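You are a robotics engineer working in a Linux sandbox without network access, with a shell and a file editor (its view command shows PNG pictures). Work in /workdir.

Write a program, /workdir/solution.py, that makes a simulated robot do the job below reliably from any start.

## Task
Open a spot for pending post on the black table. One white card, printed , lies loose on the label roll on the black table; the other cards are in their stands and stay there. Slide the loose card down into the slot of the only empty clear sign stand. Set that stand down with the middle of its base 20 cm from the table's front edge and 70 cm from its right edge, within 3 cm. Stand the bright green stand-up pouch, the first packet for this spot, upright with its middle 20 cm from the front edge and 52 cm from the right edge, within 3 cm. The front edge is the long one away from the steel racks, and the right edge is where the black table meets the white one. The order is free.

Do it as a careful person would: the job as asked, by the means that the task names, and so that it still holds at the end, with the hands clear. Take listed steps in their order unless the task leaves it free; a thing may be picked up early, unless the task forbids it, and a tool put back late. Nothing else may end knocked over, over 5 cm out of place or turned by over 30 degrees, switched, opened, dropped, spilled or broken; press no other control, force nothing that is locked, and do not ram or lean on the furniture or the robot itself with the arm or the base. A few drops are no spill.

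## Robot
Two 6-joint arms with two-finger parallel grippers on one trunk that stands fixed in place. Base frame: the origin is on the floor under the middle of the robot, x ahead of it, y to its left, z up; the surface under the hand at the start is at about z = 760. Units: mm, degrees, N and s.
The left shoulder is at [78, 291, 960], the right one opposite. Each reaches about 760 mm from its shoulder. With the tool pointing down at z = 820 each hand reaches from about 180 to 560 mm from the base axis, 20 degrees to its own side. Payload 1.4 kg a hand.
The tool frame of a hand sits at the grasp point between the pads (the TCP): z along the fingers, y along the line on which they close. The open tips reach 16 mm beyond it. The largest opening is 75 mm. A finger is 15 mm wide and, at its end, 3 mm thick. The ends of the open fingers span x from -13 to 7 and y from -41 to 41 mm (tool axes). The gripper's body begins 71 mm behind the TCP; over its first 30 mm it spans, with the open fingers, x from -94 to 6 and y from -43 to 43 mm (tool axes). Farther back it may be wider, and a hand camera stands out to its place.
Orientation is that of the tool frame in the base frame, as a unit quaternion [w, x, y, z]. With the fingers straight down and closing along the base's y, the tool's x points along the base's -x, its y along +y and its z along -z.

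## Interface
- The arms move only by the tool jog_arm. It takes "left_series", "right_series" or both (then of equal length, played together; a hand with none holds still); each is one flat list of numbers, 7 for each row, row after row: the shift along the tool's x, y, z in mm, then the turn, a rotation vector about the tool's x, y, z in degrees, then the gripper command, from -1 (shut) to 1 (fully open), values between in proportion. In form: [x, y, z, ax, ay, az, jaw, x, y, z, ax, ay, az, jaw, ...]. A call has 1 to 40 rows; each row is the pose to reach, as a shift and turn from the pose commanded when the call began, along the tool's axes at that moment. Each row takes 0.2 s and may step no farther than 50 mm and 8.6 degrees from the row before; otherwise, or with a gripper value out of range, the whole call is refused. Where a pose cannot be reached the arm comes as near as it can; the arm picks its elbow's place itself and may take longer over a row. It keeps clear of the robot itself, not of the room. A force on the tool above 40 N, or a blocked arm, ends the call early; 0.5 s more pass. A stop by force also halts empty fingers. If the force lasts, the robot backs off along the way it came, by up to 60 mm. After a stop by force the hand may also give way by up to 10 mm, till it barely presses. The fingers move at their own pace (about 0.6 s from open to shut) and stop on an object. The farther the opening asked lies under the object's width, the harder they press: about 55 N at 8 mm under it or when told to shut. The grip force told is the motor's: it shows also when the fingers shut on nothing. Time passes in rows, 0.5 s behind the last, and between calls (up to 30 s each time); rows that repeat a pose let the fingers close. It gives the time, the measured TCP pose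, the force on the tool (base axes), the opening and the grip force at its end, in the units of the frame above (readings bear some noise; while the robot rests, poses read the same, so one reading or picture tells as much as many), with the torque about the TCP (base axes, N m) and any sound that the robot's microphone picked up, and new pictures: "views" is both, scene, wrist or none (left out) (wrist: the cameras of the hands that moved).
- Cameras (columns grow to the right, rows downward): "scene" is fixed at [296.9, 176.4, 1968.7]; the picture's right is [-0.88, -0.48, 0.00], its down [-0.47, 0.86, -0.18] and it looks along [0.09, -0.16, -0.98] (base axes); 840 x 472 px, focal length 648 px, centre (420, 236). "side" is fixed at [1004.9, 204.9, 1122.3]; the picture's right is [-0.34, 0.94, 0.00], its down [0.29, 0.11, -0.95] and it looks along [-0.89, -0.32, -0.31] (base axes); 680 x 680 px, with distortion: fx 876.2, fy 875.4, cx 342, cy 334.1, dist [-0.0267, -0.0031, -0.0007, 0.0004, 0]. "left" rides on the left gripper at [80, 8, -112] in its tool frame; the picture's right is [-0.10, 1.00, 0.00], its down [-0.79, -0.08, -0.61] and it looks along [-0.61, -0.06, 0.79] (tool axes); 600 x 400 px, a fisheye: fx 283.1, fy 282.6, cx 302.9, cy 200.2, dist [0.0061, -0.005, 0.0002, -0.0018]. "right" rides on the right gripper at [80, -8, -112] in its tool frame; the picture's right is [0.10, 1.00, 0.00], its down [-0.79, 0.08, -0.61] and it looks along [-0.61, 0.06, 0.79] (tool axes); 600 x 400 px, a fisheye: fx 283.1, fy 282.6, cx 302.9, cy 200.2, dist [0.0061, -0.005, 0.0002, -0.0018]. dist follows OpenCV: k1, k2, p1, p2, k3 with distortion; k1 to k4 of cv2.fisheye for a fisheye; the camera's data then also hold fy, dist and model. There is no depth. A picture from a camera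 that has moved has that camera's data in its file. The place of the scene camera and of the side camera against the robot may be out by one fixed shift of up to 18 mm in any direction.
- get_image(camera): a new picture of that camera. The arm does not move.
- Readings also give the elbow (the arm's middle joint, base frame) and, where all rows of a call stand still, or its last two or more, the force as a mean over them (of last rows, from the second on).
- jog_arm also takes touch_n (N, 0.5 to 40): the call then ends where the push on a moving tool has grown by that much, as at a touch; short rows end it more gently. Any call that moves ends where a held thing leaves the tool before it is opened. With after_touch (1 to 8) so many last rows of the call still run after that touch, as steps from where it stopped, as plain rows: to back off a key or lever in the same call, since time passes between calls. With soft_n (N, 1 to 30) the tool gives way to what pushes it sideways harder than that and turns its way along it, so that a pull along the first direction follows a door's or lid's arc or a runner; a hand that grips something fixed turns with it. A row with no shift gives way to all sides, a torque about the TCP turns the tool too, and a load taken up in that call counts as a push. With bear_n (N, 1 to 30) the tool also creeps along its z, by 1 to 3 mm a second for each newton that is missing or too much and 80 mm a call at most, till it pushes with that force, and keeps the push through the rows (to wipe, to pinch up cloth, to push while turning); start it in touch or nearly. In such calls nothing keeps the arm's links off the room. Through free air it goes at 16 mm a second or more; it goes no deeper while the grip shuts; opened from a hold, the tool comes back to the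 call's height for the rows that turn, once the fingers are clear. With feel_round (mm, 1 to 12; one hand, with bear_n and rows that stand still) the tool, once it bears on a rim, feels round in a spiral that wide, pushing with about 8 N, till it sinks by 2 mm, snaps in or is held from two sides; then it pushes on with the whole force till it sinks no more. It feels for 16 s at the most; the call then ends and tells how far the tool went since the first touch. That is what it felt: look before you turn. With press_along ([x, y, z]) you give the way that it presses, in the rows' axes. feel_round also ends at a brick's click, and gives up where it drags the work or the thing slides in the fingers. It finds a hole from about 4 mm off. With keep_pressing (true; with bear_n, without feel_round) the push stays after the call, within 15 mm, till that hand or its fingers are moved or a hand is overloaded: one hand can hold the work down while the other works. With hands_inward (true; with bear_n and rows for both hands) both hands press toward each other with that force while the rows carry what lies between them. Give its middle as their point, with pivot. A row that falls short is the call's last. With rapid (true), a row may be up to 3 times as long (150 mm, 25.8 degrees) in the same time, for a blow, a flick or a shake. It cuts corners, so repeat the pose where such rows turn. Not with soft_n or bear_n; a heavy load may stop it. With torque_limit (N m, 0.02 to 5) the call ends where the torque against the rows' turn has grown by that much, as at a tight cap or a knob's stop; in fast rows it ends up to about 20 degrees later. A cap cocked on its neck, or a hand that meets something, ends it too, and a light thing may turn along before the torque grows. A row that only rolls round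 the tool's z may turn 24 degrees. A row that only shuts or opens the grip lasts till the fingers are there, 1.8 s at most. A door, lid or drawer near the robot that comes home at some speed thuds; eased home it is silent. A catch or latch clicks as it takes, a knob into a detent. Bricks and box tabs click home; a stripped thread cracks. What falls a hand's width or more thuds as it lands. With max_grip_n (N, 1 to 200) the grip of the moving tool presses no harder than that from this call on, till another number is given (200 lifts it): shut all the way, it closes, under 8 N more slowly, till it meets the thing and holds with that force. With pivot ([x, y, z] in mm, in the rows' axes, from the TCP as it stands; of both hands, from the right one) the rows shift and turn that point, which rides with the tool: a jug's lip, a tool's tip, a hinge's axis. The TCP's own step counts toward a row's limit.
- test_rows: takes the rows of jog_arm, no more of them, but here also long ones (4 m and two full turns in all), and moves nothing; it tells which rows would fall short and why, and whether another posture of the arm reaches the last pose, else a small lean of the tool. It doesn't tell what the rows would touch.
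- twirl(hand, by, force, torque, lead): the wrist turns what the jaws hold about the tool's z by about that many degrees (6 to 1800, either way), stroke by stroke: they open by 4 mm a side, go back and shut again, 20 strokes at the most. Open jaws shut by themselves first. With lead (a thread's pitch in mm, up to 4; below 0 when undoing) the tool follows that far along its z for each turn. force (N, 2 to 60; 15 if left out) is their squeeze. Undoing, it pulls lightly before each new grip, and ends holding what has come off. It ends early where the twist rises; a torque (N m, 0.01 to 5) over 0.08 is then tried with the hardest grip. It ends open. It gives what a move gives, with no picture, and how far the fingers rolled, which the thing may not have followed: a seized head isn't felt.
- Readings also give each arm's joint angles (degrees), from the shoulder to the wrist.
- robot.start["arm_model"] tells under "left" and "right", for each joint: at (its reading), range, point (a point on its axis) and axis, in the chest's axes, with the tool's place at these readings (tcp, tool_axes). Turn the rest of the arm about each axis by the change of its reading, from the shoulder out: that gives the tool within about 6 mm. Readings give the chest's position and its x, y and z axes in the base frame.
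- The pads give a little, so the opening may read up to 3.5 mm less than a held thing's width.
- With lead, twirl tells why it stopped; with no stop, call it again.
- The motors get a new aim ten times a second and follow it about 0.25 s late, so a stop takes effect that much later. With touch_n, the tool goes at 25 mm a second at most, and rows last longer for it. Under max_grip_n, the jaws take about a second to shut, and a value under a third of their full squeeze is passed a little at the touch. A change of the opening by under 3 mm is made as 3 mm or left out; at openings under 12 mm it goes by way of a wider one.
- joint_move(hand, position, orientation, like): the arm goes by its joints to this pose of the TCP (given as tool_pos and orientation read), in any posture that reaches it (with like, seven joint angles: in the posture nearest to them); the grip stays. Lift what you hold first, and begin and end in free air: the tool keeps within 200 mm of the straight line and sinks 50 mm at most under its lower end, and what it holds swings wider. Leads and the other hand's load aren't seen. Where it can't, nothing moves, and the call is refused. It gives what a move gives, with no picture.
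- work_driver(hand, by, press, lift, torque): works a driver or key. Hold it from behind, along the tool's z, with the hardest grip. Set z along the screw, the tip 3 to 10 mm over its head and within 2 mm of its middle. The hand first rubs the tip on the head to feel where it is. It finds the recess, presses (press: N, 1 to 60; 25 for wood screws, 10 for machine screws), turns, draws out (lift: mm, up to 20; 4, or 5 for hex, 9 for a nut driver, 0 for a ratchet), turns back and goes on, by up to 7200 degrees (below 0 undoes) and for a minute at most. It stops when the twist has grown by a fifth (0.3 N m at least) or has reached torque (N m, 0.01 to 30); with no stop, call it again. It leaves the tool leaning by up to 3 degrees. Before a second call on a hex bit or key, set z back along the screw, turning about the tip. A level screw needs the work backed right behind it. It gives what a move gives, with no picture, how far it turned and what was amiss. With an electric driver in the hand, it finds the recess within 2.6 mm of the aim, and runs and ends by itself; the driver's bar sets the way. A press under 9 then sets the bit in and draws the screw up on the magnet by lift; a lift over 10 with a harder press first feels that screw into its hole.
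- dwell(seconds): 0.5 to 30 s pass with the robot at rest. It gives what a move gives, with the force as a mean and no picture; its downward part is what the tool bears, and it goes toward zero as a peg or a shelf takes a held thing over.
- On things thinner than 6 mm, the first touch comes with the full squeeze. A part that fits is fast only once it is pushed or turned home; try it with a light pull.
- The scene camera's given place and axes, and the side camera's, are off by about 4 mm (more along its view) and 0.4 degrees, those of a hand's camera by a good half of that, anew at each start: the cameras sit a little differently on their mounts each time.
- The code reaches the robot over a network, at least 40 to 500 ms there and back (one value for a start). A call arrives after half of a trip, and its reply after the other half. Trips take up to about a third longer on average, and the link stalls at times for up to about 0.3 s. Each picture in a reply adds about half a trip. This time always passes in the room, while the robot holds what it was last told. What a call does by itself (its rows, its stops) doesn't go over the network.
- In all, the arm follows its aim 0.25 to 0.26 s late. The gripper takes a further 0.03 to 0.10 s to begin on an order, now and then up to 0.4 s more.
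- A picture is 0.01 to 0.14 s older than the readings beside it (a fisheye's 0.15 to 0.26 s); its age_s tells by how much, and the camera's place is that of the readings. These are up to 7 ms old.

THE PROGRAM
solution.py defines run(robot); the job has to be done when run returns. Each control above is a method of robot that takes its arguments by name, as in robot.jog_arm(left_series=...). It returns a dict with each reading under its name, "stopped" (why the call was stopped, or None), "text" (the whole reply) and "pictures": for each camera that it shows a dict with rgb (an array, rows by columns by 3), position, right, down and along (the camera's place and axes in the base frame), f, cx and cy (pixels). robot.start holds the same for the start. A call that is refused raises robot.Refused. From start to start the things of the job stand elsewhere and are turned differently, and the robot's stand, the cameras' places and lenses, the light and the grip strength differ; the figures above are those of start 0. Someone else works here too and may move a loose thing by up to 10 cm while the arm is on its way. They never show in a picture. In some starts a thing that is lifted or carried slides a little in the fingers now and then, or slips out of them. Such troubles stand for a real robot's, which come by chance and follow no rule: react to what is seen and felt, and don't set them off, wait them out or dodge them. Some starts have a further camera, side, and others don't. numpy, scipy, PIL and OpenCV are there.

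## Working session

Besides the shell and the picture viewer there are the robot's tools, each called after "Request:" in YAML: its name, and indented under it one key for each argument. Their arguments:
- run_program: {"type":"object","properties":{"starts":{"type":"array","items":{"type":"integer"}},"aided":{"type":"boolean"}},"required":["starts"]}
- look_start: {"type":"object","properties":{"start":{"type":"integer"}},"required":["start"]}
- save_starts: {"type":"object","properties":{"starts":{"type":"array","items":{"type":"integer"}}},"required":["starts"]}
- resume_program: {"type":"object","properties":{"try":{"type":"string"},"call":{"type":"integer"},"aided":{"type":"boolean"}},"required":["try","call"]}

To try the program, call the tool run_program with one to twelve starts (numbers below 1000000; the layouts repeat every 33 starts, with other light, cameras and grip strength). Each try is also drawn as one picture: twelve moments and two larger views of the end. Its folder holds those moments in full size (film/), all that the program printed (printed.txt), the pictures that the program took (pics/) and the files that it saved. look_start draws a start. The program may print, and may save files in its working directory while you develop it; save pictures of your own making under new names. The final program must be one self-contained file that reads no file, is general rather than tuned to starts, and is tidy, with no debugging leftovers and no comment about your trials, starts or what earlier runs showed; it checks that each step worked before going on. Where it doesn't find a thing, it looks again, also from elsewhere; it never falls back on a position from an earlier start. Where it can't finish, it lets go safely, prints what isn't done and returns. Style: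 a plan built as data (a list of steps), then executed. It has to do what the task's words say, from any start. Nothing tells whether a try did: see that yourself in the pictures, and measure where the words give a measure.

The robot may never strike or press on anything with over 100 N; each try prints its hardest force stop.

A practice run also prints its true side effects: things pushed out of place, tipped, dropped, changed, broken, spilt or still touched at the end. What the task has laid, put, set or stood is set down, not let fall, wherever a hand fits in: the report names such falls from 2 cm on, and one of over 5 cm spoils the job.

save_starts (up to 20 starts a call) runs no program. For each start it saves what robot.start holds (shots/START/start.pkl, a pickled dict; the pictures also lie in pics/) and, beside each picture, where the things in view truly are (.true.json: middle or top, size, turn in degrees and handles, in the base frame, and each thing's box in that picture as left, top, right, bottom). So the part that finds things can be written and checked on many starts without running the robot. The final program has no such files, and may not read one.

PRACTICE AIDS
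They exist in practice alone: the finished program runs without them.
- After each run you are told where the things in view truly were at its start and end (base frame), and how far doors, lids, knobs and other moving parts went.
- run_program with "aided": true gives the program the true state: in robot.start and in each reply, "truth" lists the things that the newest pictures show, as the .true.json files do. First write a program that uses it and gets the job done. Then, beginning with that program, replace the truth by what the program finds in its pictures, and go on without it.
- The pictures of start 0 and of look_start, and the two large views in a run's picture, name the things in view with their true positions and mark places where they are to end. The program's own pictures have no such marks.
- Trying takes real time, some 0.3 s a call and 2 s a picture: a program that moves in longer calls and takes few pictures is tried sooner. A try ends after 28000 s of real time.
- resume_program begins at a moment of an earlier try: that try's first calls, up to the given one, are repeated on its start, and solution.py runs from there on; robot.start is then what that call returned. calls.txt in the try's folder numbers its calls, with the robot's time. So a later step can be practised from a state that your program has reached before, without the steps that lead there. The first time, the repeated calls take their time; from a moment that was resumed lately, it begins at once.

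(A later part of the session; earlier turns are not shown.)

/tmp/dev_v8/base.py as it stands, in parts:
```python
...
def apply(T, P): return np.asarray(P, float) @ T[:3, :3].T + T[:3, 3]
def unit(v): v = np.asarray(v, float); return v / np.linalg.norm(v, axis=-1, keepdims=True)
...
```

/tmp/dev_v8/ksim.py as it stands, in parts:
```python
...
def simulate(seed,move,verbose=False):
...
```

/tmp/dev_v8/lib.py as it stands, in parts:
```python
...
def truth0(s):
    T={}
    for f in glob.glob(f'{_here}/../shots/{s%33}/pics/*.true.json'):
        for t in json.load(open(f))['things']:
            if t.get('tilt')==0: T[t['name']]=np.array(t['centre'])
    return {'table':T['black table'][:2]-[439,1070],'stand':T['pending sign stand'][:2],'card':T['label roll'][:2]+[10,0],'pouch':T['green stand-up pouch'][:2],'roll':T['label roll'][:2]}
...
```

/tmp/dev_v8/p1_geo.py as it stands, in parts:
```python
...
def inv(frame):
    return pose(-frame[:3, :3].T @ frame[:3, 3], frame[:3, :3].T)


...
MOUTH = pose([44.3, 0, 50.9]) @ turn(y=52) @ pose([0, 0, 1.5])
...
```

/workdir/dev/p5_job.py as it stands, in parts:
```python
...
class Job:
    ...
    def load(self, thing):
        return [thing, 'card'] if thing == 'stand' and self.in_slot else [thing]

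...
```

```bash
cd /workdir; grep -n "^class \|^def \|    def " solution.py; wc -l solution.py
```

```text
17:class Failed(Exception):
23:def rot(vector):
27:def rotvec(matrix):
31:def pose(place=(0, 0, 0), axes=None):
39:def twist(values):
44:def turn(x=0, y=0, z=0):
48:def inv(frame):
52:def between(start, end):
58:def apply(frame, points):
62:def norm(vectors):
66:def unit(vectors):
71:def orthonormal(columns):
75:def heading(frame):
79:def corners(xs, ys, zs):
83:def up(distance):
87:def back(distance):
91:def on_table(x, y, yaw, height=0.0):
123:def sample(image, pixels):
131:def blur(image, sigma):
135:def morph(image, operation, size):
139:def ramp(values, low, high):
143:class View:
146:    def __init__(self, camera, data, gap=None):
160:    def project(self, points):
171:    def rays(self, pixels):
180:    def _stretch(self, radius):
186:    def _clear_of_gripper(self, gap):
199:    def _blank(self, mask, solid):
205:    def without(self, solids):
215:def at_height(view, camera, pixels, height):
221:def from_above(view, camera, channel, xs, ys):
227:def blobs(view, camera, mask, height, least, most):
237:class Shape:
247:    def opaque(self):
251:    def edges(self, eye):
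260:    def outline(self, relative):
269:    def channels(self, view, points):
273:    def evidence(self, view, points, pixels, normals, scale):
282:    def measure(self, view, points, pixels, normals, reach, px_per_mm):
297:    def linear(values):
301:    def plausible(self, view, relative):
305:def profiles(image, pixels, normals, reach):
313:def crossing(values):
320:class Stand(Shape):
326:    def __init__(self, empty):
329:    def edges(self, eye):
334:    def evidence(self, view, points, pixels, normals, scale):
338:    def measure(self, view, points, pixels, normals, reach, px_per_mm):
350:    def plausible(self, view, relative):
360:    def seeds(self, view, camera):
382:class Card(Shape):
387:    def channels(self, view, points):
390:    def plausible(self, view, relative):
398:    def seeds(self, view, camera):
409:class Roll(Shape):
418:    def channels(self, view, points):
422:class Pouch(Shape):
427:    def channels(self, view, points):
430:    def seeds(self, view, camera):
436:class Table(Shape):
444:    def edges(self, eye):
449:    def channels(self, view, points):
453:    def plausible(self, view, relative):
463:    def seeds(self, view, camera):
484:def trace(view, relative, points, directions):
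492:def spread_in_pixels(view, relative, points, root):
499:def search_outline(view, shape, relative, root):
523:def fit_outline(view, shape, relative, cov):
549:def lip_cover(view, card, depth):
551:    def rows(xs, ys):
572:class Chain:
575:    def __init__(self, start, hand):
584:    def links(self, angles):
594:    def forward(self, angles):
597:    def trunk_gap(self, angles):
602:    def inverse(self, goal, angles, offset=0.0):
616:    def balls(self, angles, gap):
636:class Belief:
639:    def __init__(self, start):
653:    def _block(self, name):
657:    def reset(self, name, value, sigma, holder=None):
666:    def loosen(self, name, sigma):
670:    def snapshot(self):
673:    def restore(self, snapshot):
676:    def moved(self, hand, angles):
688:    def offset(self, hand):
691:    def tool(self, hand):
694:    def camera(self, name):
697:    def balls(self, hand):
700:    def __contains__(self, thing):
703:    def __getitem__(self, thing):
709:    def _nudged(self, name, step):
713:    def _expect(self, camera, thing):
726:    def _shift(self, change):
730:    def _unhidden(self, view, thing):
742:    def in_view(self, view, thing):
747:    def observe(self, view, thing, most_surprise=4.5):
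767:    def find(self, view, thing, within=np.inf):
782:    def _guesses(self, view, thing, within):
804:    def _suppose(self, camera, thing, place, sigma):
819:class Arm:
822:    def __init__(self, robot, belief, hand):
831:    def angles(self):
835:    def gap(self):
839:    def tool(self):
842:    def tool_at(self, angles):
845:    def balls(self, angles, gap=None):
848:    def solve(self, goal, near=None):
856:    def reaches(self, goal, near=None):
865:    def first_in_reach(self, goals, near=None):
871:    def straight(self, goals, step=20.0, start=None):
883:    def swing(self, postures):
894:    def ways_to(self, posture):
906:    def line(self, *goals, step=20.0, **options):
909:    def follow(self, path, gap=None, **options):
936:    def grip(self, gap, **options):
948:    def settle(self, goal, within):
957:    def _anchor(self):
966:    def _read(self, reply):
981:def box(xs, ys, zs):
996:def skin(thing):
1002:def distance_to(thing, place, points):
1009:def gap_between(balls, others):
1027:def stand_grasps():
1034:def pouch_grasps():
1041:def card_pinches(roll):
1083:class Job:
1084:    def __init__(self, robot):
1094:    def view(self, camera):
1098:    def find(self, view, thing, within=MOST_MOVED):
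1104:    def views_around(self):
1113:    def locate(self, *things):
1124:    def has_found(self, *things):
1127:    def refine(self, view, things):
1138:    def glance(self, camera):
1149:    def survey(self, table):
1165:    def goal(self, thing):
1171:    def clearance(self, arm, angles, gap=None, skip=()):
1187:    def travel(self, arm, posture, gap=None):
1199:    def look_out(self, hand, lookout=LOOKOUTS[0]):
1206:    def stand_back(self):
1213:    def watch(self, arm, target, eye, busy):
1221:        def faults(angles):
1234:    def withdraw(self, arm, distance):
1242:    def load(self, thing):
1245:    def room_beside(self, thing, grasp, tools):
1250:    def choose_grasp(self, thing, target):
1266:    def room_for(self, thing, places):
1277:    def carry_route(self, thing, target):
1281:        def room(spots):
1295:    def reach_for(self, thing, target):
1321:    def check_held(self, arm, thing):
1325:    def holding_at(self, thing, spot):
1331:    def carry(self, thing, tools, step):
1344:    def lift(self, thing):
1351:    def place(self, thing):
1370:    def set_down(self, thing, spot):
1380:    def is_near_goal(self, thing, within=STILL_PLACED):
1384:    def is_placed(self, thing):
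1392:    def way_in(self, level):
1407:    def way_to_card(self):
1421:    def take_card(self):
1444:    def put_card_back(self):
1460:    def over_slot(self, stroke):
1465:    def card_in_slot(self):
1468:    def watch_slot(self, tools):
1473:    def look_at_slot(self):
1485:    def under_lips(self, view):
1491:    def thread_card(self):
1502:    def bring_card(self):
1512:    def is_brought(self):
1516:    def insert_card(self):
1530:    def is_in_slot(self):
1533:    def check_card_home(self):
1536:    def push_card_home(self):
1547:    def is_home(self):
1552:    def recover(self):
1572:    def clear_hands(self):
1578:    def has_hands_clear(self):
1612:def attempt(job, action, *arguments):
1621:def carry_out(job, step):
1631:def run(robot):
1636 solution.py
```

```bash
cd /workdir; sed -n 565,634p solution.py; echo ...; sed -n 815,1212p solution.py
```

```text
# ---------------------------------------------------------------- the arms' kinematics

JOINTS = [0, 1, 3, 4, 5, 6]  # the readings that belong to real joints
TRUNK_FRONT, TRUNK_TOP, WRIST_RADIUS = 174.0, 870.0, 37.0


class Chain:
    """Forward and inverse kinematics of one arm."""

    def __init__(self, start, hand):
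        model = start['arm_model'][hand]
        self.at, self.points = np.array(model['at'])[JOINTS], np.array(model['point'])[JOINTS]
        self.axes = unit(np.array(model['axis'])[JOINTS])
        self.low, self.high = (np.array(model['range'], float)[JOINTS] + [2.5, -2.5]).T
        self.low[2] = 22.0  # short of a stretched elbow
        self.tool = pose(model['tcp'], orthonormal(model['tool_axes']))
        self.chest = pose(start['chest position'], orthonormal(start['chest axes']))

    def links(self, angles):
        """The tool's pose, and a point and the axis of each joint."""
        frame, points, axes = self.chest, [], []
        for point, axis, change in zip(self.points, self.axes, angles - self.at):
            points.append(apply(frame, point))
            axes.append(frame[:3, :3] @ axis)
            turned = rot(axis * change)
            frame = frame @ pose(point - turned @ point, turned)
        return frame @ self.tool, np.array(points), np.array(axes)

    def forward(self, angles):
        return self.links(angles)[0]

    def trunk_gap(self, angles):
        """The room between the wrist and the robot's own trunk, less a margin."""
        x, _, z = self.links(angles)[1][3]
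        return np.hypot(max(x - TRUNK_FRONT, 0), max(z - TRUNK_TOP, 0)) - WRIST_RADIUS - 4

    def inverse(self, goal, angles, offset=0.0):
        """Motor angles that reach a pose when the links stand off by an offset, or None."""
        for _ in range(50):
            tool, points, axes = self.links(angles + offset)
            error = np.r_[goal[:3, 3] - tool[:3, 3], 200 * np.radians(rotvec(goal @ inv(tool)))]
            if norm(error) < 0.03:
                return angles if self.trunk_gap(angles) > 0 else None
            slope = np.vstack([np.cross(axes, tool[:3, 3] - points).T, 200 * axes.T])
            step = np.degrees(np.linalg.solve(slope.T @ slope + 25 * np.eye(6), slope.T @ error))
            before, angles = angles, np.clip(angles + step * min(1, 20 / np.abs(step).max()), self.low, self.high)
            if np.abs(angles - before).max() < 1e-4:
                break
        return None

    def balls(self, angles, gap):
        """Middles and radii of balls that cover the hand, its camera and the forearm."""
        tool, joints, _ = self.links(angles)
        finger = np.array([[1, 2, 9, 5], [0, 4, -10, 7], [-16, 4, -10, 7], [-2, 8, -35, 10], [-36, 6, -35, 10],
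                           [-6, 11, -60, 13], [-44, 11, -60, 13], [-82, 11, -60, 13]]) + [0, gap / 2, 0, 0]
        body = [[x, y, -82, 16] for x in (-8, -44, -80) for y in (-30, 0, 30)]
        rest = [[-44, 0, -120, 33], [-44, 0, -165, 33], [15, 0, -115, 14], [45, 0, -115, 14], [88, 0, -120, 26]]
        hand = np.vstack([finger, finger * [1, -1, 1, 1], body, rest])
        links = np.vstack([joints[4] + 25 * unit(joints[4] - joints[5]), np.linspace(joints[3], joints[2], 6)])
        return np.vstack([apply(tool, hand[:, :3]), links]), np.r_[hand[:, 3], np.full(len(links), WRIST_RADIUS)]


# ---------------------------------------------------------------- what the robot believes

OFFSET_SIGMA = (0.9, 1.3, 0.9, 2.0, 1.6, 3.0)     # between the motors' readings and the links
PLAY_SIGMA = (0.1, 0.08, 0.08, 0.12, 0.15, 0.15)  # the part of that which changes with each move
DRIFT = 0.03                                      # of the offsets, by the root of the degrees travelled
SLIDES = {'stand': (2, 2, 2, 2, 1, 2), 'pouch': (4, 3, 4, 1, 1.5, 2), 'card': (2, 2, 0, 0, 0, 3)}  # in the fingers

...
FULL_GAP = 75.0
BACKLASH = 0.15  # of the first joint, to either side


class Arm:
    """Sends paths to one arm. Each joint is commanded ahead of its aim by the lag that friction gives it."""

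    def __init__(self, robot, belief, hand):
        self.robot, self.belief, self.hand, self.chain = robot, belief, hand, belief.chains[hand]
        self.aim = belief.angles[hand]
        self.command = None
        self.asked_gap = self.gap
        self.sense, self.bias = np.zeros(6), np.zeros(6)
        self.band = np.array([0.27, 0.55, 0.35, 0.28, 0.3, 0.3])

    @property
    def angles(self):
        return self.belief.angles[self.hand]

    @property
    def gap(self):
        return self.belief.gaps[self.hand]

    @property
    def tool(self):
        return self.belief.tool(self.hand)

    def tool_at(self, angles):
        return self.chain.forward(angles + self.belief.offset(self.hand))

    def balls(self, angles, gap=None):
        return self.chain.balls(angles + self.belief.offset(self.hand), self.gap if gap is None else gap)

    def solve(self, goal, near=None):
        """Joint angles for a tool pose, sought from a posture nearby, by default the present one."""
        for start in (self.aim if near is None else near, self.chain.at):
            angles = self.chain.inverse(goal, start, self.belief.offset(self.hand))
            if angles is not None:
                return angles
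        raise Failed(f'the {self.hand} arm cannot reach that far')

    def reaches(self, goal, near=None):
        """Whether a tool pose is within reach with a little to spare."""
        try:
            angles = self.solve(goal, near)
        except Failed:
            return False
        spare = np.minimum(angles - self.chain.low, self.chain.high - angles)
        return spare.min() > 1 and spare[2] > 5 and self.chain.trunk_gap(angles) > 3

    def first_in_reach(self, goals, near=None):
        for goal in goals:
            if self.reaches(goal, near):
                return goal
        raise Failed(f'the {self.hand} arm cannot reach that far')

    def straight(self, goals, step=20.0, start=None):
        """Joint angles along straight lines through tool poses."""
        path = [self.aim if start is None else start]
        here = self.tool_at(path[0])
        for goal in goals:
            way = between(here, goal)
            count = int(max(norm(way[:3]) / step, norm(way[3:]) / min(5.0, step))) + 1
            for share in np.arange(1, count + 1) / count:
                path.append(self.solve(here @ twist(share * way), path[-1]))
            here = goal
        return path[1:]

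    def swing(self, postures):
        """Joint angles along straight lines in joint space."""
        path = [self.aim]
        for posture in postures:
            probes = [self.chain.forward(angles) for angles in np.linspace(path[-1], posture, 9)]
            ways = np.array([between(a, b) for a, b in zip(probes, probes[1:])])
            rows = max(8 * norm(ways[:, :3]).max() / 32, 8 * norm(ways[:, 3:]).max() / 6,
                       np.abs(posture - path[-1]).max() / 9)
            path.extend(np.linspace(path[-1], posture, int(rows) + 2)[1:])
        return path[1:]

    def ways_to(self, posture):
        """Paths to a posture: direct, then raised ever more at the shoulder, then all that after rising straight up."""
        for rise in (0, 60, 120):
            try:
                lead = self.straight([up(rise) @ self.tool_at(self.aim)]) if rise else []
            except Failed:
                return
            for lifts in sorted(itertools.product((0, 10, 20, 32), repeat=2), key=sum):
                stops = [np.maximum(angles - lift * np.eye(6)[1], self.chain.low)
                         for angles, lift in zip(([self.aim, *lead][-1], posture), lifts) if lift]
                yield self.swing([*lead, *stops, posture])

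    def line(self, *goals, step=20.0, **options):
        self.follow(self.straight(goals, step), **options)

    def follow(self, path, gap=None, **options):
        """Plays joint angles, one set a row."""
        if self.command is None:
            self._anchor()
        self.asked_gap = self.asked_gap if gap is None else gap
        for first in range(0, len(path), 40):
            before, sense, rows, base = self.angles, self.sense, [], inv(self.command)
            turning = self.aim
            for angles in path[first:first + 40]:
                change = angles - turning
                moving = (np.abs(change) > 0.04) | (change * sense > 0)
                sense, turning = np.where(moving, np.sign(change), sense), np.where(moving, angles, turning)
                command = self.chain.forward(angles + self.bias + self.band * sense)
                step = base @ command
                rows += [*step[:3, 3], *rotvec(step), 2 * self.asked_gap / FULL_GAP - 1]
            series = {self.hand + '_series': [round(float(value), 4) for value in rows]}
            reply = self.robot.jog_arm(**series, **options)
            self.aim, self.command, self.sense = angles, command, sense
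            self._read(reply)
            astray = norm(between(self.tool, self.tool_at(self.aim))) > 25
            if reply['stopped'] or astray or 'out of reach' in reply['text']:
                self.aim, self.command = self.angles, None
                raise Failed(f'the {self.hand} arm stopped: {reply["stopped"] or "it fell short of its path"}')
            lag = np.clip(self.aim - self.angles, -0.4, 0.4) * (np.abs(self.angles - before) > 0.25)
            self.bias = np.clip(self.bias + 0.45 * lag, -0.9, 0.9)
            self.band = np.clip(self.band + 0.25 * lag * sense, 0.05, 0.9)

    def grip(self, gap, **options):
        """Opens or shuts the fingers and waits till they stand still."""
        self.asked_gap, self.bias = gap, np.zeros(6)
        for _ in range(4):
            before = self.gap
            reply = self.robot.jog_arm(**{self.hand + '_series': [0.0] * 6 + [2 * gap / FULL_GAP - 1]}, **options)
            self._read(reply)
            if reply['stopped'] or 'out of reach' in reply['text']:
                self.aim, self.command = self.angles, None
            if min(abs(self.gap - before), abs(self.gap - gap)) < 1.5:
                break

    def settle(self, goal, within):
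        """Trims the joints that came to rest off a pose."""
        for _ in range(2):
            if norm(between(self.tool, goal)[:3]) < within:
                break
            target = self.solve(goal)
            self.aim = np.where(np.abs(target - self.angles) > 0.12, self.angles, target)
            self.follow(np.linspace(self.aim, target, 4)[1:])

    def _anchor(self):
        """Rows count from the pose last commanded, so make that pose known."""
        self.aim = np.clip(self.angles, self.chain.low, self.chain.high)
        command = self.chain.forward(self.aim)
        x, y, z, w = Rotation.from_matrix(command[:3, :3]).as_quat().tolist()
        self._read(self.robot.joint_move(hand=self.hand, position=command[:3, 3].tolist(), orientation=[w, x, y, z],
                                         like=np.insert(self.aim, 2, 0).tolist()))
        self.command = command

    def _read(self, reply):
        """Joint angles from a reply, sharpened by its finer reading of the tool's place."""
        angles = np.array(reply[self.hand + '_joint angles'])[JOINTS]
        tool, points, axes = self.chain.links(angles)
        slope = np.cross(axes, tool[:3, 3] - points).T * np.radians(1)
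        miss = reply[self.hand + '_tool_pos'] - tool[:3, 3]
        angles = angles + slope.T @ np.linalg.solve(slope @ slope.T + 5 * np.eye(3), miss)
        angles[0] = np.clip(self.aim[0], angles[0] - BACKLASH, angles[0] + BACKLASH) if abs(
            angles[0] - self.angles[0]) < BACKLASH else angles[0] - BACKLASH * self.sense[0]
        self.belief.gaps[self.hand] = reply[self.hand + '_finger_gap']
        self.belief.moved(self.hand, angles)


# ---------------------------------------------------------------- keeping clear of things

def box(xs, ys, zs):
    """A box as its middle and its half sizes."""
    limits = np.array([xs, ys, zs], float)
    return limits.mean(1), np.ptp(limits, axis=1) / 2


BOXES = {
    'stand': [box((-88, 88), (-52, 52), (0, 4)), box((36, 88), (-52, 52), (0, 60))],
    'pouch': [box((-50, 50), (-half, half), (0, top)) for half, top in ((27, 45), (20, 90), (12, 140))],
    'roll': [box((-36, 36), (-18, 18), (0, 67)), box((-18, 18), (-36, 36), (0, 67)),
             box((-29, 29), (-29, 29), (0, 67))],
    'card': [box((-34, 34), (-45, 45), (-1, 1))],
}


def skin(thing):
    """Points all over a thing, in its own frame."""
    return np.vstack([middle + half * corners(*[np.linspace(-1, 1, int(size // 12) + 2) for size in half])
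                      for middle, half in BOXES[thing]])


def distance_to(thing, place, points):
    """Distances of points from a thing; below zero inside it."""
    local = apply(inv(place), points)
    beyond = np.array([np.abs(local - middle) - half for middle, half in BOXES[thing]])
    return (norm(np.maximum(beyond, 0)) + np.minimum(beyond.max(-1), 0)).min(0)


def gap_between(balls, others):
    return (norm(balls[0][:, None] - others[0]) - balls[1][:, None] - others[1]).min()


# ---------------------------------------------------------------- ways to hold the things

FINGERTIP = 16.0
FINGER_EDGE = np.linspace((-8, 0, FINGERTIP), (-58, 0, FINGERTIP - 60), 61)  # the sloping one
FINGER_PAD = np.array([(x, 0, z) for first, _, z in FINGER_EDGE for x in np.arange(first, 7)])  # a point per mm2
LEAST_PINCHED = 60  # mm2 of the card
SIDE = {'left': 1, 'right': -1}
OTHER = {'left': 'right', 'right': 'left'}
# Tool axes for pinching a sheet whose x runs away from the hand and whose z is its face, camera outermost.
PINCH = {hand: pose(axes=[[0, 0, 1], [side, 0, 0], [0, side, 0]]) for hand, side in SIDE.items()}

Grasp = namedtuple('Grasp', 'hand frame gap force approach')


def stand_grasps():
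    """Pinches of the panel between its rails, best first."""
    for hand, swing in itertools.product(('left', 'right'), (0, 15, -15, 30, -30)):
        frame = MOUTH @ pose([14, 3 * SIDE[hand], -1.5]) @ turn(z=-swing * SIDE[hand]) @ PINCH[hand]
        yield Grasp(hand, frame, 36.0, 200, 52.0)


def pouch_grasps():
    """Gentle grips across the upper half of the pouch, best first."""
    for lean, hand, flip in itertools.product((10, 20, -5, 28, 36, -20), ('right', 'left'), (0, 180)):
        place = pose([-lean / 4, 0, POUCH_HEIGHT - 52 + abs(lean) / 4.5])
        yield Grasp(hand, turn(z=flip) @ place @ turn(y=180 - lean), 58.0, 12, 78.0)


def card_pinches(roll):
    """Level pinches of the card's top left corner that just pass the roll, all in the card's frame."""
    for swing in (-10, 0, 10, -20, 20, -35, 35):
        for across in np.arange(34, 56, 0.5):
            frame = pose([-23, across, 0]) @ turn(z=swing) @ PINCH['left'] @ back(FINGERTIP)
            if norm(apply(inv(roll) @ frame, FINGER_EDGE)[:, :2]).min() > ROLL_RADIUS:
                if (distance_to('card', inv(frame), FINGER_PAD) < 0).sum() > LEAST_PINCHED:
                    yield frame
                break


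GRASPS = {'stand': stand_grasps, 'pouch': pouch_grasps}


# ---------------------------------------------------------------- the job

CARRY_HEIGHT, CARRY_LEG = 26.0, 45
ROOM = 18.0          # wanted between a hand, or its load, and the things that it passes
MOST_MOVED = 150.0   # by someone else, between two looks
WELL_PLACED, STILL_PLACED = 15.0, 19.0  # from a goal; the rest of the tolerance is left for errors of measuring
# Tool places and forward leans of a left hand that looks at the table. The first keeps the scene camera's view free.
LOOKOUTS = [((225, 440, 270), 9), ((300, 470, 270), 10), ((260, 320, 270), 10), ((350, 100, 255), 12)]

# From the pinch of the card, in the tool's axes: where the hand looks at it, and the way in from there.
WAY_IN = [(-35, 95, -20), (0, 30, -23), (0, 0, -21), (0, 0, 0)]
CARD_GAP, CARD_LIFT = 24.0, 40.0
LEVEL_POSTURE = np.array([40.0, 50, 120, -70, 90, -90])

# The card goes in by its lower left corner: the corner's place in MOUTH, the card's skew and its twist.
LEADING_CORNER = pose([CARD_HEIGHT / 2, CARD_WIDTH / 2, 0])
Stroke = namedtuple('Stroke', 'depth across height skew twist')
HOVER = Stroke(-22, 34, 12, 12, 3)
THREADING = [
    [Stroke(-6, 34.5, 7, 12, 3)],                                   # over the open middle of the slot
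    [Stroke(9, 34.5, 6, 12, 3), Stroke(9, 34.5, -1.2, 12, 3)],      # corner onto the panel
    [Stroke(9, 46, -1.2, 12, 2)],                                   # along it under the left lip
    [Stroke(9, 46.5, 0.5, 7.5, -1.2), Stroke(11, 46.5, 0.5, 0, -1.2),
     Stroke(24, 45.5, 1, 0, 0)],                                    # the other corner under the right lip
]
SUNK = Stroke(50, 45.3, 1.3, 0, 0)


class Job:
    def __init__(self, robot):
        self.robot = robot
        self.belief = Belief(robot.start)
        self.arms = {hand: Arm(robot, self.belief, hand) for hand in MOUNTS}
        self.seen = set()  # the things that were found since they were last touched
        self.in_slot = self.at_home = False
        self.taken = None  # the way by which the hand came to the card, and the pinch

    # ---- looking

    def view(self, camera):
        reply = self.robot.get_image(camera=camera)
        return View(camera, reply['pictures'][camera], self.belief.gaps.get(camera))

    def find(self, view, thing, within=MOST_MOVED):
        score = self.belief.find(view, thing, within)
        if score:
            self.seen.add(thing)
        return score > 0

    def views_around(self):
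        """Pictures of the table with the arms out of the way, then from one place after the other."""
        self.stand_back()
        yield self.view('scene')
        for lookout, hand in itertools.product(LOOKOUTS, ('right', 'left')):
            self.look_out(OTHER[hand])
            self.look_out(hand, lookout)
            yield self.view(hand)

    def locate(self, *things):
        self.seen -= set(things)
        for view in self.views_around():
            within = MOST_MOVED if view.camera in self.arms else np.inf
            missing = [thing for thing in things if not self.find(view, thing, within)]
            self.refine(view, [thing for thing in ('pouch', 'table', 'card') if thing not in things])
            things = missing
            if not missing:
                return
        raise Failed('could not find the ' + ' or the '.join(things))

    def has_found(self, *things):
        return set(things) <= self.seen

    def refine(self, view, things):
        """Learns about cameras and arms from known things. The roll shows only as a rim under the card."""
        belief = self.belief
        for thing in things:
            if thing in self.seen and not (thing == 'card' and self.in_slot):
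                belief.observe(view, thing)
        if 'card' in self.seen and not belief.holder['card'] and not self.in_slot:
            if 'roll' not in belief or norm((belief['roll'] - belief['card'])[:2, 3]) > ROLL_RADIUS / 2:
                belief.reset('roll', on_table(*belief['card'][:2, 3], 0), (14, 14, 0, 0, 0, 0))
            belief.observe(view, 'roll')

    def glance(self, camera):
        """Takes note of whatever has moved, as far as one picture shows it. Returns what it shows in place."""
        belief, view, in_place = self.belief, self.view(camera), set()
        for thing in sorted(self.seen - {'table'}, key=lambda thing: (bool(belief.holder[thing]), thing)):
            if belief.in_view(view, thing) and not (thing == 'card' and self.in_slot):
                before = belief[thing]
                if self.find(view, thing) and norm(between(before, belief[thing])) < 6:
                    in_place.add(thing)
        self.refine(view, [])
        return in_place

    def survey(self, table):
        """The right hand looks for the table's corner, and the scene camera has to bear that out."""
        belief = self.belief
        for lookout in LOOKOUTS:
            self.look_out('left')
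            self.look_out('right', lookout)
            view, before = self.view('right'), belief.snapshot()
            belief.observe(view, 'pouch')
            if belief.find(view, table) and belief.observe(self.view('scene'), table):
                self.seen.add(table)
                self.refine(view, ['card'])
                self.refine(self.view('left'), ['stand', 'pouch', 'card'])
                return
            belief.restore(before)
        raise Failed("could not find the table's corner")

    def goal(self, thing):
        x, y, _ = apply(self.belief['table'], [*GOALS[thing], 0])
        return on_table(x, y, heading(self.belief['table']))

    # ---- moving about

    def clearance(self, arm, angles, gap=None, skip=()):
        """The least distance of an arm, and of what it holds, from the other arm, the things and the table."""
        belief = self.belief
        points, radii = arm.balls(angles, gap)
        known = [thing for thing in BOXES if thing in belief]
        for thing in known:
            if belief.holder[thing] == arm.hand:
                load = apply(arm.tool_at(angles) @ belief.values[thing], skin(thing))
                points, radii = np.vstack([points, load]), np.r_[radii, np.zeros(len(load))]
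        distances = [distance_to(thing, belief[thing], points) for thing in known
                     if thing not in skip and belief.holder[thing] != arm.hand]
        if 'table' not in skip:
            distances.append(points[:, 2] - TABLE_Z)
        return min([gap_between((points, radii), belief.balls(OTHER[arm.hand])) - 10,
                    *((distance - radii).min() for distance in distances)])

    def travel(self, arm, posture, gap=None):
        """Swings an arm to a posture by the lowest way that passes everything."""
        wide = max(arm.gap, gap or 0)
        at_ends = min(self.clearance(arm, angles, wide) for angles in (arm.aim, posture)) - 3
        for need in np.minimum((30, 15), at_ends):
            for path in arm.ways_to(posture):
                if all(self.clearance(arm, angles, wide) >= need and arm.chain.trunk_gap(angles) > -2
                       for angles in path):
                    arm.follow(path, gap=gap)
                    return
        raise Failed(f'no clear way for the {arm.hand} arm')

    def look_out(self, hand, lookout=LOOKOUTS[0]):
        arm, ((x, y, height), lean) = self.arms[hand], lookout
        place = on_table(x, y * SIDE[hand], 0, height)
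        posture = arm.solve(arm.first_in_reach(place @ turn(y=180 - lean - more) for more in (0, 4, 8, 16)))
        if np.abs(posture - arm.angles).max() > 5 or arm.gap > 25:
            self.travel(arm, posture, gap=None if hand in self.belief.holder.values() else 15.0)

    def stand_back(self):
        """Takes both arms out of the scene camera's view; the left one may have to wait for the right one."""
        with contextlib.suppress(Failed):
            self.look_out('left')
        for hand in ('right', 'left'):
            self.look_out(hand)
```

```bash
cd /workdir; sed -n 1488,1636p solution.py; cat dev/ksim.py; cat dev/ed.py; cat dev/last.py; cat dev/repic.py
```

```text
        far, near = lip_cover(view, inv(self.belief.camera(view.camera)) @ self.belief['card'], depth)
        return bool(depth > 15 and near > 1.5 and (far > 1.0 or height < 3.0))

    def thread_card(self):
        arm = self.arms['left']
        for strokes in THREADING:
            for repeated in (strokes, strokes[-1:], strokes[-1:]):
                arm.line(*map(self.over_slot, repeated), step=2.5)
                view = self.look_at_slot()
                if abs(self.card_in_slot()[1] - strokes[-1].across) < 2.2:
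                    break
        if not self.under_lips(view):
            raise Failed('the card missed the slot')

    def bring_card(self):
        belief, arm = self.belief, self.arms['left']
        if not belief.holder.get('card'):
            self.take_card()
        self.travel(arm, arm.solve(self.over_slot(HOVER)))
        if self.find(self.view('left'), 'stand') and norm(between(arm.tool, self.over_slot(HOVER))) > 12:
            self.travel(arm, arm.solve(self.over_slot(HOVER)))
        self.watch_slot([self.over_slot(strokes[-1]) for strokes in ([HOVER], *THREADING, [SUNK])])
        self.look_at_slot()

    def is_brought(self):
        return self.in_slot or bool(self.has_found('card', 'stand') and self.belief.holder['card']
                                    and norm(self.card_in_slot()[:3] - HOVER[:3]) < 20)

    def insert_card(self):
        belief, arm = self.belief, self.arms['left']
        if not self.is_brought():
            self.bring_card()
        self.thread_card()
        arm.line(self.over_slot(SUNK), step=2.5)
        if not self.under_lips(self.look_at_slot()):
            raise Failed('the card missed the slot')
        arm.grip(14.0)
        belief.reset('card', belief['stand'] @ MOUTH @ pose([SLOT_DEPTH - CARD_HEIGHT / 2, 0, 1]), (5, 2, 1, 0, 0, 1))
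        belief.shapes['stand'], self.in_slot = Stand(empty=False), True
        self.withdraw(arm, 45)
        self.check_card_home()

    def is_in_slot(self):
        return self.in_slot

    def check_card_home(self):
        self.at_home = self.under_lips(self.look_at_slot()) and bool(self.card_in_slot()[0] > SLOT_DEPTH - 3.5)

    def push_card_home(self):
        """The shut fingers push on the top edge of a card that has not slid all the way by itself."""
        belief, arm = self.belief, self.arms['left']
        pushed = belief['stand'] @ MOUTH @ pose([SLOT_DEPTH - CARD_HEIGHT, 10, 1]) @ PINCH['left'] @ back(FINGERTIP)
        self.watch_slot([pushed @ back(45), pushed])
        self.travel(arm, arm.solve(pushed @ back(45)), gap=0.0)
        arm.line(pushed, step=2.5)
        self.withdraw(arm, 45)
        belief.loosen('card', (5, 1, 0, 0, 0, 1))
        self.check_card_home()

    def is_home(self):
        return self.at_home

    # ---- between and after the steps

    def recover(self):
        """Gets the hands clear after a mishap and looks at where things have got to."""
        belief = self.belief
        for thing in GOALS:
            if belief.holder.get(thing):
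                self.set_down(thing, on_table(*belief[thing][:2, 3], heading(belief[thing])))
        if belief.holder.get('card'):
            arm, depth = self.arms['left'], self.card_in_slot()[0]
            if norm(self.card_in_slot()[:3]) < 100 and depth > HOVER.depth:
                drawn = pose((HOVER.depth - depth) * (belief['stand'] @ MOUTH)[:3, 0]) @ arm.tool
                arm.line(drawn, self.over_slot(HOVER), step=4)
            if 'card' in self.seen:
                self.seen.discard('stand')
                return
            self.put_card_back()
        for arm in self.arms.values():
            if self.clearance(arm, arm.angles) < 15:
                self.withdraw(arm, 60)
        self.locate('stand', 'pouch')

    def clear_hands(self):
        """Lays down whatever is still held, and looks at the table once more with the arms out of the way."""
        if self.belief.holder.get('card'):
            self.put_card_back()
        self.recover()

    def has_hands_clear(self):
        return not any(self.belief.holder.values()) and all(
            self.clearance(arm, arm.angles) > 100 for arm in self.arms.values())


# ---------------------------------------------------------------- the plan

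FIND_THINGS = 'find the card, the stand and the pouch'
FIND_EDGES = "find the table's edges"
PLACE_STAND = 'set the stand down on its spot'
PLACE_POUCH = 'stand the pouch on its spot'
BRING_CARD = 'bring the card to the stand'
INSERT_CARD = 'slide the card into the slot'
SEAT_CARD = 'get the card all the way down'
CLEAR_HANDS = 'get the hands clear'

# A step is tried till its check holds, and only if the step that it needs has worked.
Step = namedtuple('Step', 'aim needs action check arguments tries')

PLAN = [
    Step(FIND_THINGS, None, Job.locate, Job.has_found, ('card', 'stand', 'pouch'), 2),
    Step(FIND_EDGES, FIND_THINGS, Job.survey, Job.has_found, ('table',), 2),
    Step(PLACE_STAND, FIND_EDGES, Job.place, Job.is_placed, ('stand',), 5),
    Step(PLACE_POUCH, FIND_EDGES, Job.place, Job.is_placed, ('pouch',), 7),
    Step(BRING_CARD, FIND_THINGS, Job.bring_card, Job.is_brought, (), 5),
    Step(INSERT_CARD, BRING_CARD, Job.insert_card, Job.is_in_slot, (), 4),
    Step(SEAT_CARD, INSERT_CARD, Job.push_card_home, Job.is_home, (), 2),
    Step(CLEAR_HANDS, None, Job.clear_hands, Job.has_hands_clear, (), 2),
    Step(PLACE_STAND, FIND_EDGES, Job.place, Job.is_near_goal, ('stand',), 2),
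    Step(PLACE_POUCH, FIND_EDGES, Job.place, Job.is_near_goal, ('pouch',), 3),
    Step(CLEAR_HANDS, None, Job.clear_hands, Job.has_hands_clear, (), 2),
]


def attempt(job, action, *arguments):
    try:
        action(job, *arguments)
        return True
    except (Failed, job.robot.Refused, np.linalg.LinAlgError) as trouble:
        print('Trouble:', trouble)
        return False


def carry_out(job, step):
    """Returns whether the step has worked."""
    for _ in range(step.tries):
        if step.check(job, *step.arguments):
            return True
        if not attempt(job, step.action, *step.arguments):
            attempt(job, Job.recover)
    return step.check(job, *step.arguments)


def run(robot):
    job, done = Job(robot), {}
    for step in PLAN:
        done[step.aim] = (step.needs is None or done[step.needs]) and carry_out(job, step)
    missing = [aim for aim, worked in done.items() if not worked]
    print('Not done: ' + '; '.join(missing) if missing else 'Done.')
# kinematic simulator: perfect perception (with field of view), no dynamics.  ksim.py first last [move]
from lib import *
import io,contextlib
def simulate(seed,move,verbose=False):
    R=np.random.default_rng(seed); st=pickle.load(open(f'../shots/{seed%33}/start.pkl','rb')); T=truth0(seed)
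    W={'table':on_table(*T['table'],0),'stand':on_table(*T['stand'],0),'pouch':on_table(*T['pouch'],0),'roll':on_table(*T['roll'],0),'card':on_table(*T['card'],0,67.5)}
    sh=pose([*R.normal(size=2)*5,0]); W={k:sh@v for k,v in W.items()}
    notes=[]; state={'move':None if move=='noise' else move,'job':None}; worst={}
    class Rob:
        start=st; calls=[]
        class Refused(Exception): pass
    def coworker(arm):
        th=state['move']; B=arm.belief
        if th and norm(arm.tool[:3,3]-W[th][:3,3])<260:
            state['move']=None
            for _ in range(200):
                a=R.uniform(*eval(os.environ.get('DIR','0,360'))); d=R.uniform(40,100); new=pose(rot([0,0,a])@[d,0,0])@W[th]@turn(z=R.uniform(-1,1)*float(os.environ.get('YAW',15))); P=apply(new,skin(th))
                if P[:,0].min()>W['table'][0,3] and all(distance_to(o,W[o],P).min()>(25 if th=='roll' else 8) for o in BOXES if o!=th and (th,o)!=('roll','card')):
                    if th=='roll': W['card']=new@inv(W[th])@W['card']
                    notes.append(f'moved {th} {(new-W[th])[:2,3].round()} {heading(new):.0f}'); W[th]=new; break
    def follow(self,path,gap=None,**o):
        B=self.belief
        if gap is not None: B.gaps[self.hand]=gap
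        prev=self.aim
        for q in path:
            step=between(self.chain.forward(prev),self.chain.forward(q))
            if norm(step[:3])>45 or norm(step[3:])>7.8 or np.abs(q-prev).max()>25: notes.append(f'JUMP {(q-prev).round()}')
            prev=q; p,r=self.balls(q)
            for th in BOXES:
                if th in B and B.holder[th]: continue
                d=(distance_to(th,W[th],p)-r); fn=sys._getframe(1); names=[]
                while fn:
                    if fn.f_code.co_name=='place': state['thing']=fn.f_locals['thing']
                    names.append(fn.f_code.co_name); fn=fn.f_back
                ctx=[n for n in names if n in ('travel','take_card','insert_card','place','recover')][0]
                if ctx=='place' and th==state.get('thing'): d=d[16:]
                if ctx=='take_card' and th in ('card','roll') or ctx=='insert_card' and th in ('card','stand'): d=d[16:]
                if d.min()<(10 if ctx=='place' and th!=state.get('thing') else 0): worst[ctx,self.hand[0],th]=min(worst.get((ctx,self.hand[0],th),99),round(d.min()))
                for o in ('stand','pouch'):
                    if o in B and B.holder[o]==self.hand:
                        e=distance_to(th,W[th],apply(self.tool_at(q)@B.values[o],skin(o))).min()
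                        if e<5: worst['load',o,th]=min(worst.get(('load',o,th),99),round(e))
        self.aim=B.angles[self.hand]=path[-1]; coworker(self)
    def grip(self,gap,**o): self.belief.gaps[self.hand]=max(gap,3)
    def view(self,cam):
        v=copy.copy(views[cam])
        if cam in MOUNTS: v.clear=v._clear_of_gripper(self.belief.gaps[cam])
        return v
    def observe(B,v,th,*a):
        if not B.holder.get(th):
            old=B.values.get(th); B.values[th]=W[th]; B.holder[th]=None
        rel=inv(B.camera(v.camera))@B[th]; seen=trace(B._unhidden(v,th),rel,*B.shapes[th].outline(rel))[2].mean()
        if seen<(0.15 if th=='table' else 0.3) and not B.holder[th]:
            if old is None: del B.values[th]
            else: B.values[th]=old
        return float(seen>=(0.15 if th=='table' else 0.3))
    def reset(B,name,value,sigma,holder=None):
        if B.holder.get(name) and not holder: W[name]=value@(twist(R.uniform(-1,1,6)*[13,13,0,0,0,7]) if move=='noise' and name!='card' else np.eye(4)); notes.append(f'{name}{between(value,W[name])[[0,1,5]].round()}')
        B.values[name],B.holder[name]=(R.normal(size=6)*OFFSET_SIGMA*.8 if 'offset' in name else value),holder
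    views={c:View(c,st['pictures'][c],None if c=='scene' else 75) for c in ('scene','left','right')}
    Arm.follow,Arm.grip,Job.view,Belief.observe,Belief.find,Belief.reset,Belief.loosen=follow,grip,view,observe,observe,reset,lambda *a:None
    def place(j,th): state['thing']=th; _place(j,th)
    Job.place=place; Belief.in_view=lambda *a:True; Job.under_lips=lambda *a:True; DEBUG.side=lambda j:None; DEBUG.keep='echo' if verbose else False
    out=io.StringIO(); t=time.time()
    if verbose: run(Rob())
    else:
        with contextlib.redirect_stdout(out): run(Rob())
    o=list(dict.fromkeys(out.getvalue().strip().split('\n')))
    if o!=['Done.'] or worst or any('JUMP' in n for n in notes): print(seed,T['table'],notes[:3],worst,o[:3],o[-1][:60] if len(o)>3 else '',f'{time.time()-t:.0f}s',flush=True)
_place=Job.place
if __name__=='__main__':
    a,b=int(sys.argv[1]),int(sys.argv[2])
    for s in range(a,b+1): simulate(s,sys.argv[3] if len(sys.argv)>3 else None,a==b)
def sub(f,a,b,n=1):
    s=open(f).read(); assert s.count(a)>=1,(f,a); assert n!=1 or s.count(a)==1,(f,a,s.count(a)); open(f,'w').write(s.replace(a,b))
def span(f,a,b,new):
    s=open(f).read(); i=s.index(a); j=s.index(b,i) if b else len(s); open(f,'w').write(s[:i]+new+s[j:])
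import glob,sys,cv2,numpy as np,os
tiles=[]
for r in sorted(glob.glob(f'/workdir/runs/{sys.argv[1]}_start*')):
    f=sorted(glob.glob(r+'/pics/*_right.png'),key=lambda p:int(os.path.basename(p).split('_')[0]))[-1]
    im=cv2.imread(f); w=cv2.blur(im.min(2).astype(np.float32),(61,61)); w[220:]=0; x,y=cv2.minMaxLoc(w)[3]
    im=np.pad(im,((100,100),(100,100),(0,0)))[y:y+200,x:x+200].copy(); cv2.putText(im,r.split('start')[1],(4,194),0,0.55,(0,255,255),1); tiles.append(im)
tiles=[cv2.resize(t,(135,135),interpolation=cv2.INTER_AREA) for t in tiles]
while len(tiles)%9: tiles.append(tiles[0]*0)
cv2.imwrite('/tmp/m.png',np.vstack([np.hstack(tiles[i:i+9]) for i in range(0,len(tiles),9)]))
# replay an unaided run from its pictures: repic.py RUN START_PKL LAST_PICTURE
from lib import *
run_,sp,last=sys.argv[1],sys.argv[2],int(sys.argv[3])
st=pickle.load(open(sp,'rb')); st=st[0] if isinstance(st,tuple) else st
pics=sorted((int(os.path.basename(f).split('_')[0]),f) for f in glob.glob(f'../runs/{run_}/pics/*.png')); pics=[p for p in pics if p[0]]
def load(f):
    d=json.load(open(f[:-3]+'json')); d['rgb']=cv2.imread(f)[:,:,::-1].copy(); return d
cam=lambda d:pose(d['position'],orthonormal([d['right'],d['down'],d['along']]))
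class Rob:
    start=st; calls=[]
    class Refused(Exception): pass
    def get_image(s,camera):
        n,f=pics.pop(0)
        if n>last: raise KeyboardInterrupt
        assert camera in f,(camera,f); print('--',n,camera); return {'pictures':{camera:load(f)}}
def follow(self,path,gap=None,**o):
    mount=inv(self.chain.forward(np.array(st[self.hand+'_joint angles'])[JOINTS]))@cam(st['pictures'][self.hand])
    nxt=[f for n,f in pics if self.hand in f]; q=self.chain.inverse(cam(load(nxt[0]))@inv(mount),path[-1]) if nxt else None
    if q is None or np.abs(q-path[-1]).max()>4: q=path[-1]
    if gap is not None: self.belief.gaps[self.hand]=gap
    self.aim=path[-1]; self.belief.moved(self.hand,q); print('   move',self.hand,self.tool[:3,3],q-path[-1])
def grip(self,gap,**o): self.belief.gaps[self.hand]=max(gap,2.5)
Arm.follow,Arm.grip=follow,grip
cg=Job.choose_grasp
def choose(self,thing,target):
    g,room=cg(self,thing,target); arm=self.arms[g.hand]
    print('CHOSE',g.hand,between(MOUTH@PINCH[g.hand],g.frame),self.clearance(arm,arm.solve(self.belief[thing]@g.frame),g.gap,[thing]),{t:self.belief[t][:2,3] for t in BOXES if t in self.belief}); return g,room
Job.choose_grasp=choose
DEBUG.keep='echo'; DEBUG.side=lambda j:None
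try: run(Rob())
except KeyboardInterrupt: pass
```

```bash
cd /workdir/dev
cat lib.py | head -40; cat > w1.py <<'E'
from lib import *
for r in sorted(glob.glob('/workdir/runs/02[456]_start*')):
    s=int(r.split('start')[1]); T=truth0(s); g=np.array([T['table'][0]+200,T['table'][1]+700,760.])
    fs=sorted(glob.glob(r+'/pics/*_right.json'),key=lambda p:int(os.path.basename(p).split('_')[0]))
    out=[]
    for f in fs[-14:]:
        d=json.load(open(f)); p=np.array(d['position'])-g
        if p[1]>-260 and p[0]>-60:
            v=unit(apply(inv(MOUTH),p)); o=(tuple(p.round(-1).astype(int).tolist()),round(np.degrees(np.arccos(v[2]))))
            if o not in out: out.append(o)
    print(s,g[:2],out[-3:])
E
python3 w1.py
```

```text
import os
os.environ["OMP_NUM_THREADS"]=os.environ["OPENBLAS_NUM_THREADS"]="1"
_here=os.path.dirname(os.path.abspath(__file__))
for _f in ('p1_geo','debug','p2_vis','p3_belief','p4_arm','p5_job'):
    if os.path.exists(f'{_here}/{_f}.py'): exec(compile(open(f'{_here}/{_f}.py').read(),_f+'.py','exec'))
import pickle,json,glob,sys,time
def montage(ims,nc,f='/tmp/m.png',sc=1):
    H=max(i.shape[0] for i in ims);W=max(i.shape[1] for i in ims)
    ims=[np.pad(i,((0,H-i.shape[0]),(0,W-i.shape[1]),(0,0))) for i in ims]
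    while len(ims)%nc: ims.append(ims[0]*0)
    m=np.vstack([np.hstack(ims[i:i+nc]) for i in range(0,len(ims),nc)])
    cv2.imwrite(f,m if sc==1 else cv2.resize(m,None,fx=sc,fy=sc,interpolation=cv2.INTER_AREA))
def label(im,t):
    im=np.ascontiguousarray(im); cv2.putText(im,str(t),(5,18),0,.6,(0,255,255),2); return im
def truth0(s):
    T={}
    for f in glob.glob(f'{_here}/../shots/{s%33}/pics/*.true.json'):
        for t in json.load(open(f))['things']:
            if t.get('tilt')==0: T[t['name']]=np.array(t['centre'])
    return {'table':T['black table'][:2]-[439,1070],'stand':T['pending sign stand'][:2],'card':T['label roll'][:2]+[10,0],'pouch':T['green stand-up pouch'][:2],'roll':T['label roll'][:2]}
class Replay:
    class Refused(Exception): pass
    def __init__(s,run,stop=None): s.start,s.calls=pickle.load(open(f'{_here}/../runs/{run}/rec.pkl','rb'))[:2]; s.i=0; s.stop=stop or len(s.calls)
    def __getattr__(s,name):
        def call(**kw):
            if s.i>=s.stop: raise KeyboardInterrupt
            n,k,r=s.calls[s.i]; s.i+=1
            assert n==name and k.get('camera')==kw.get('camera'),(s.i,n,name)
            if isinstance(r,str): raise s.Refused(r)
            return r
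        return call
def rectify(view,camera,frame,xs,ys):
    g=corners(xs,ys,[0]).reshape(len(xs),len(ys),3); px=view.project(apply(inv(camera)@frame,g)).astype(np.float32)
    return (255*(cv2.remap(view.rgb[:,:,::-1].copy(),px,None,cv2.INTER_CUBIC)/255.)**.7).astype(np.uint8)
3001 [490. 110.] [((130, -150, 210), 45)]
3002 [540. 210.] [((100, -170, 250), 51)]
3003 [490. 160.] [((50, -100, 240), 55)]
3004 [440. 160.] [((60, -110, 230), 55)]
3005 [540. 160.] [((120, -160, 250), 47)]
3006 [440. 160.] [((30, -100, 260), 60)]
3007 [540. 210.] [((100, -160, 230), 52)]
3008 [490. 110.] [((140, -160, 210), 45)]
3009 [490. 160.] [((100, -170, 250), 52)]
3010 [490. 160.] [((110, -170, 250), 50)]
3011 [540. 160.] [((120, -170, 230), 48)]
3012 [540. 160.] [((100, -180, 250), 54)]
3013 [540. 160.] [((100, -180, 250), 53)]
3014 [490. 110.] [((120, -180, 220), 50)]
3015 [440. 160.] [((40, -100, 240), 58)]
3016 [440. 210.] [((0, -130, 270), 67)]
3017 [490. 110.] [((40, -100, 220), 58)]
3018 [540. 160.] [((120, -180, 240), 50)]
3019 [490. 110.] [((110, -170, 210), 52)]
3020 [540. 210.] [((110, -190, 220), 53)]
3021 [440. 210.] [((40, -110, 250), 60)]
3022 [490. 110.] [((120, -170, 190), 51)]
3023 [490. 160.] [((100, -180, 230), 54)]
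3024 [440. 160.] [((40, -100, 250), 57)]
3025 [540. 110.] []
3026 [490. 160.] [((100, -170, 250), 52)]
3027 [490. 160.] [((100, -190, 230), 56)]
3028 [540. 110.] [((110, -160, 250), 49)]
3029 [440. 160.] [((20, -120, 280), 63)]
3030 [540. 160.] [((120, -160, 250), 47)]
3031 [490. 160.] [((110, -170, 240), 50)]
3032 [490. 160.] [((110, -170, 240), 49)]
3033 [490. 160.] [((110, -170, 240), 51)]
```

```bash
cd /workdir/dev; nproc; cat > w2.py <<'E'
# collect the watch problems from the kinematic simulator, pickle belief states
from ksim import *
import ksim
probs=[]
_ws=Job.watch_slot
def ws(self,tools):
    B=self.belief
    probs.append((seed,copy.deepcopy((B.values,B.holder,B.angles,B.gaps)),tools)); raise KeyboardInterrupt
Job.watch_slot=ws
a,b=int(sys.argv[1]),int(sys.argv[2])
for seed in range(a,b+1):
    try: simulate(seed,'noise')
    except KeyboardInterrupt: pass
pickle.dump(probs,open(f'/tmp/wp_{a}.pkl','wb')); print(len(probs))
E
time (for a in 0 33 66 99; do python3 w2.py $a $((a+32)) & done; wait)
```

```text
2
33
33
33
33
real	5m0.035s
user	9m10.856s
sys	0m1.600s
```

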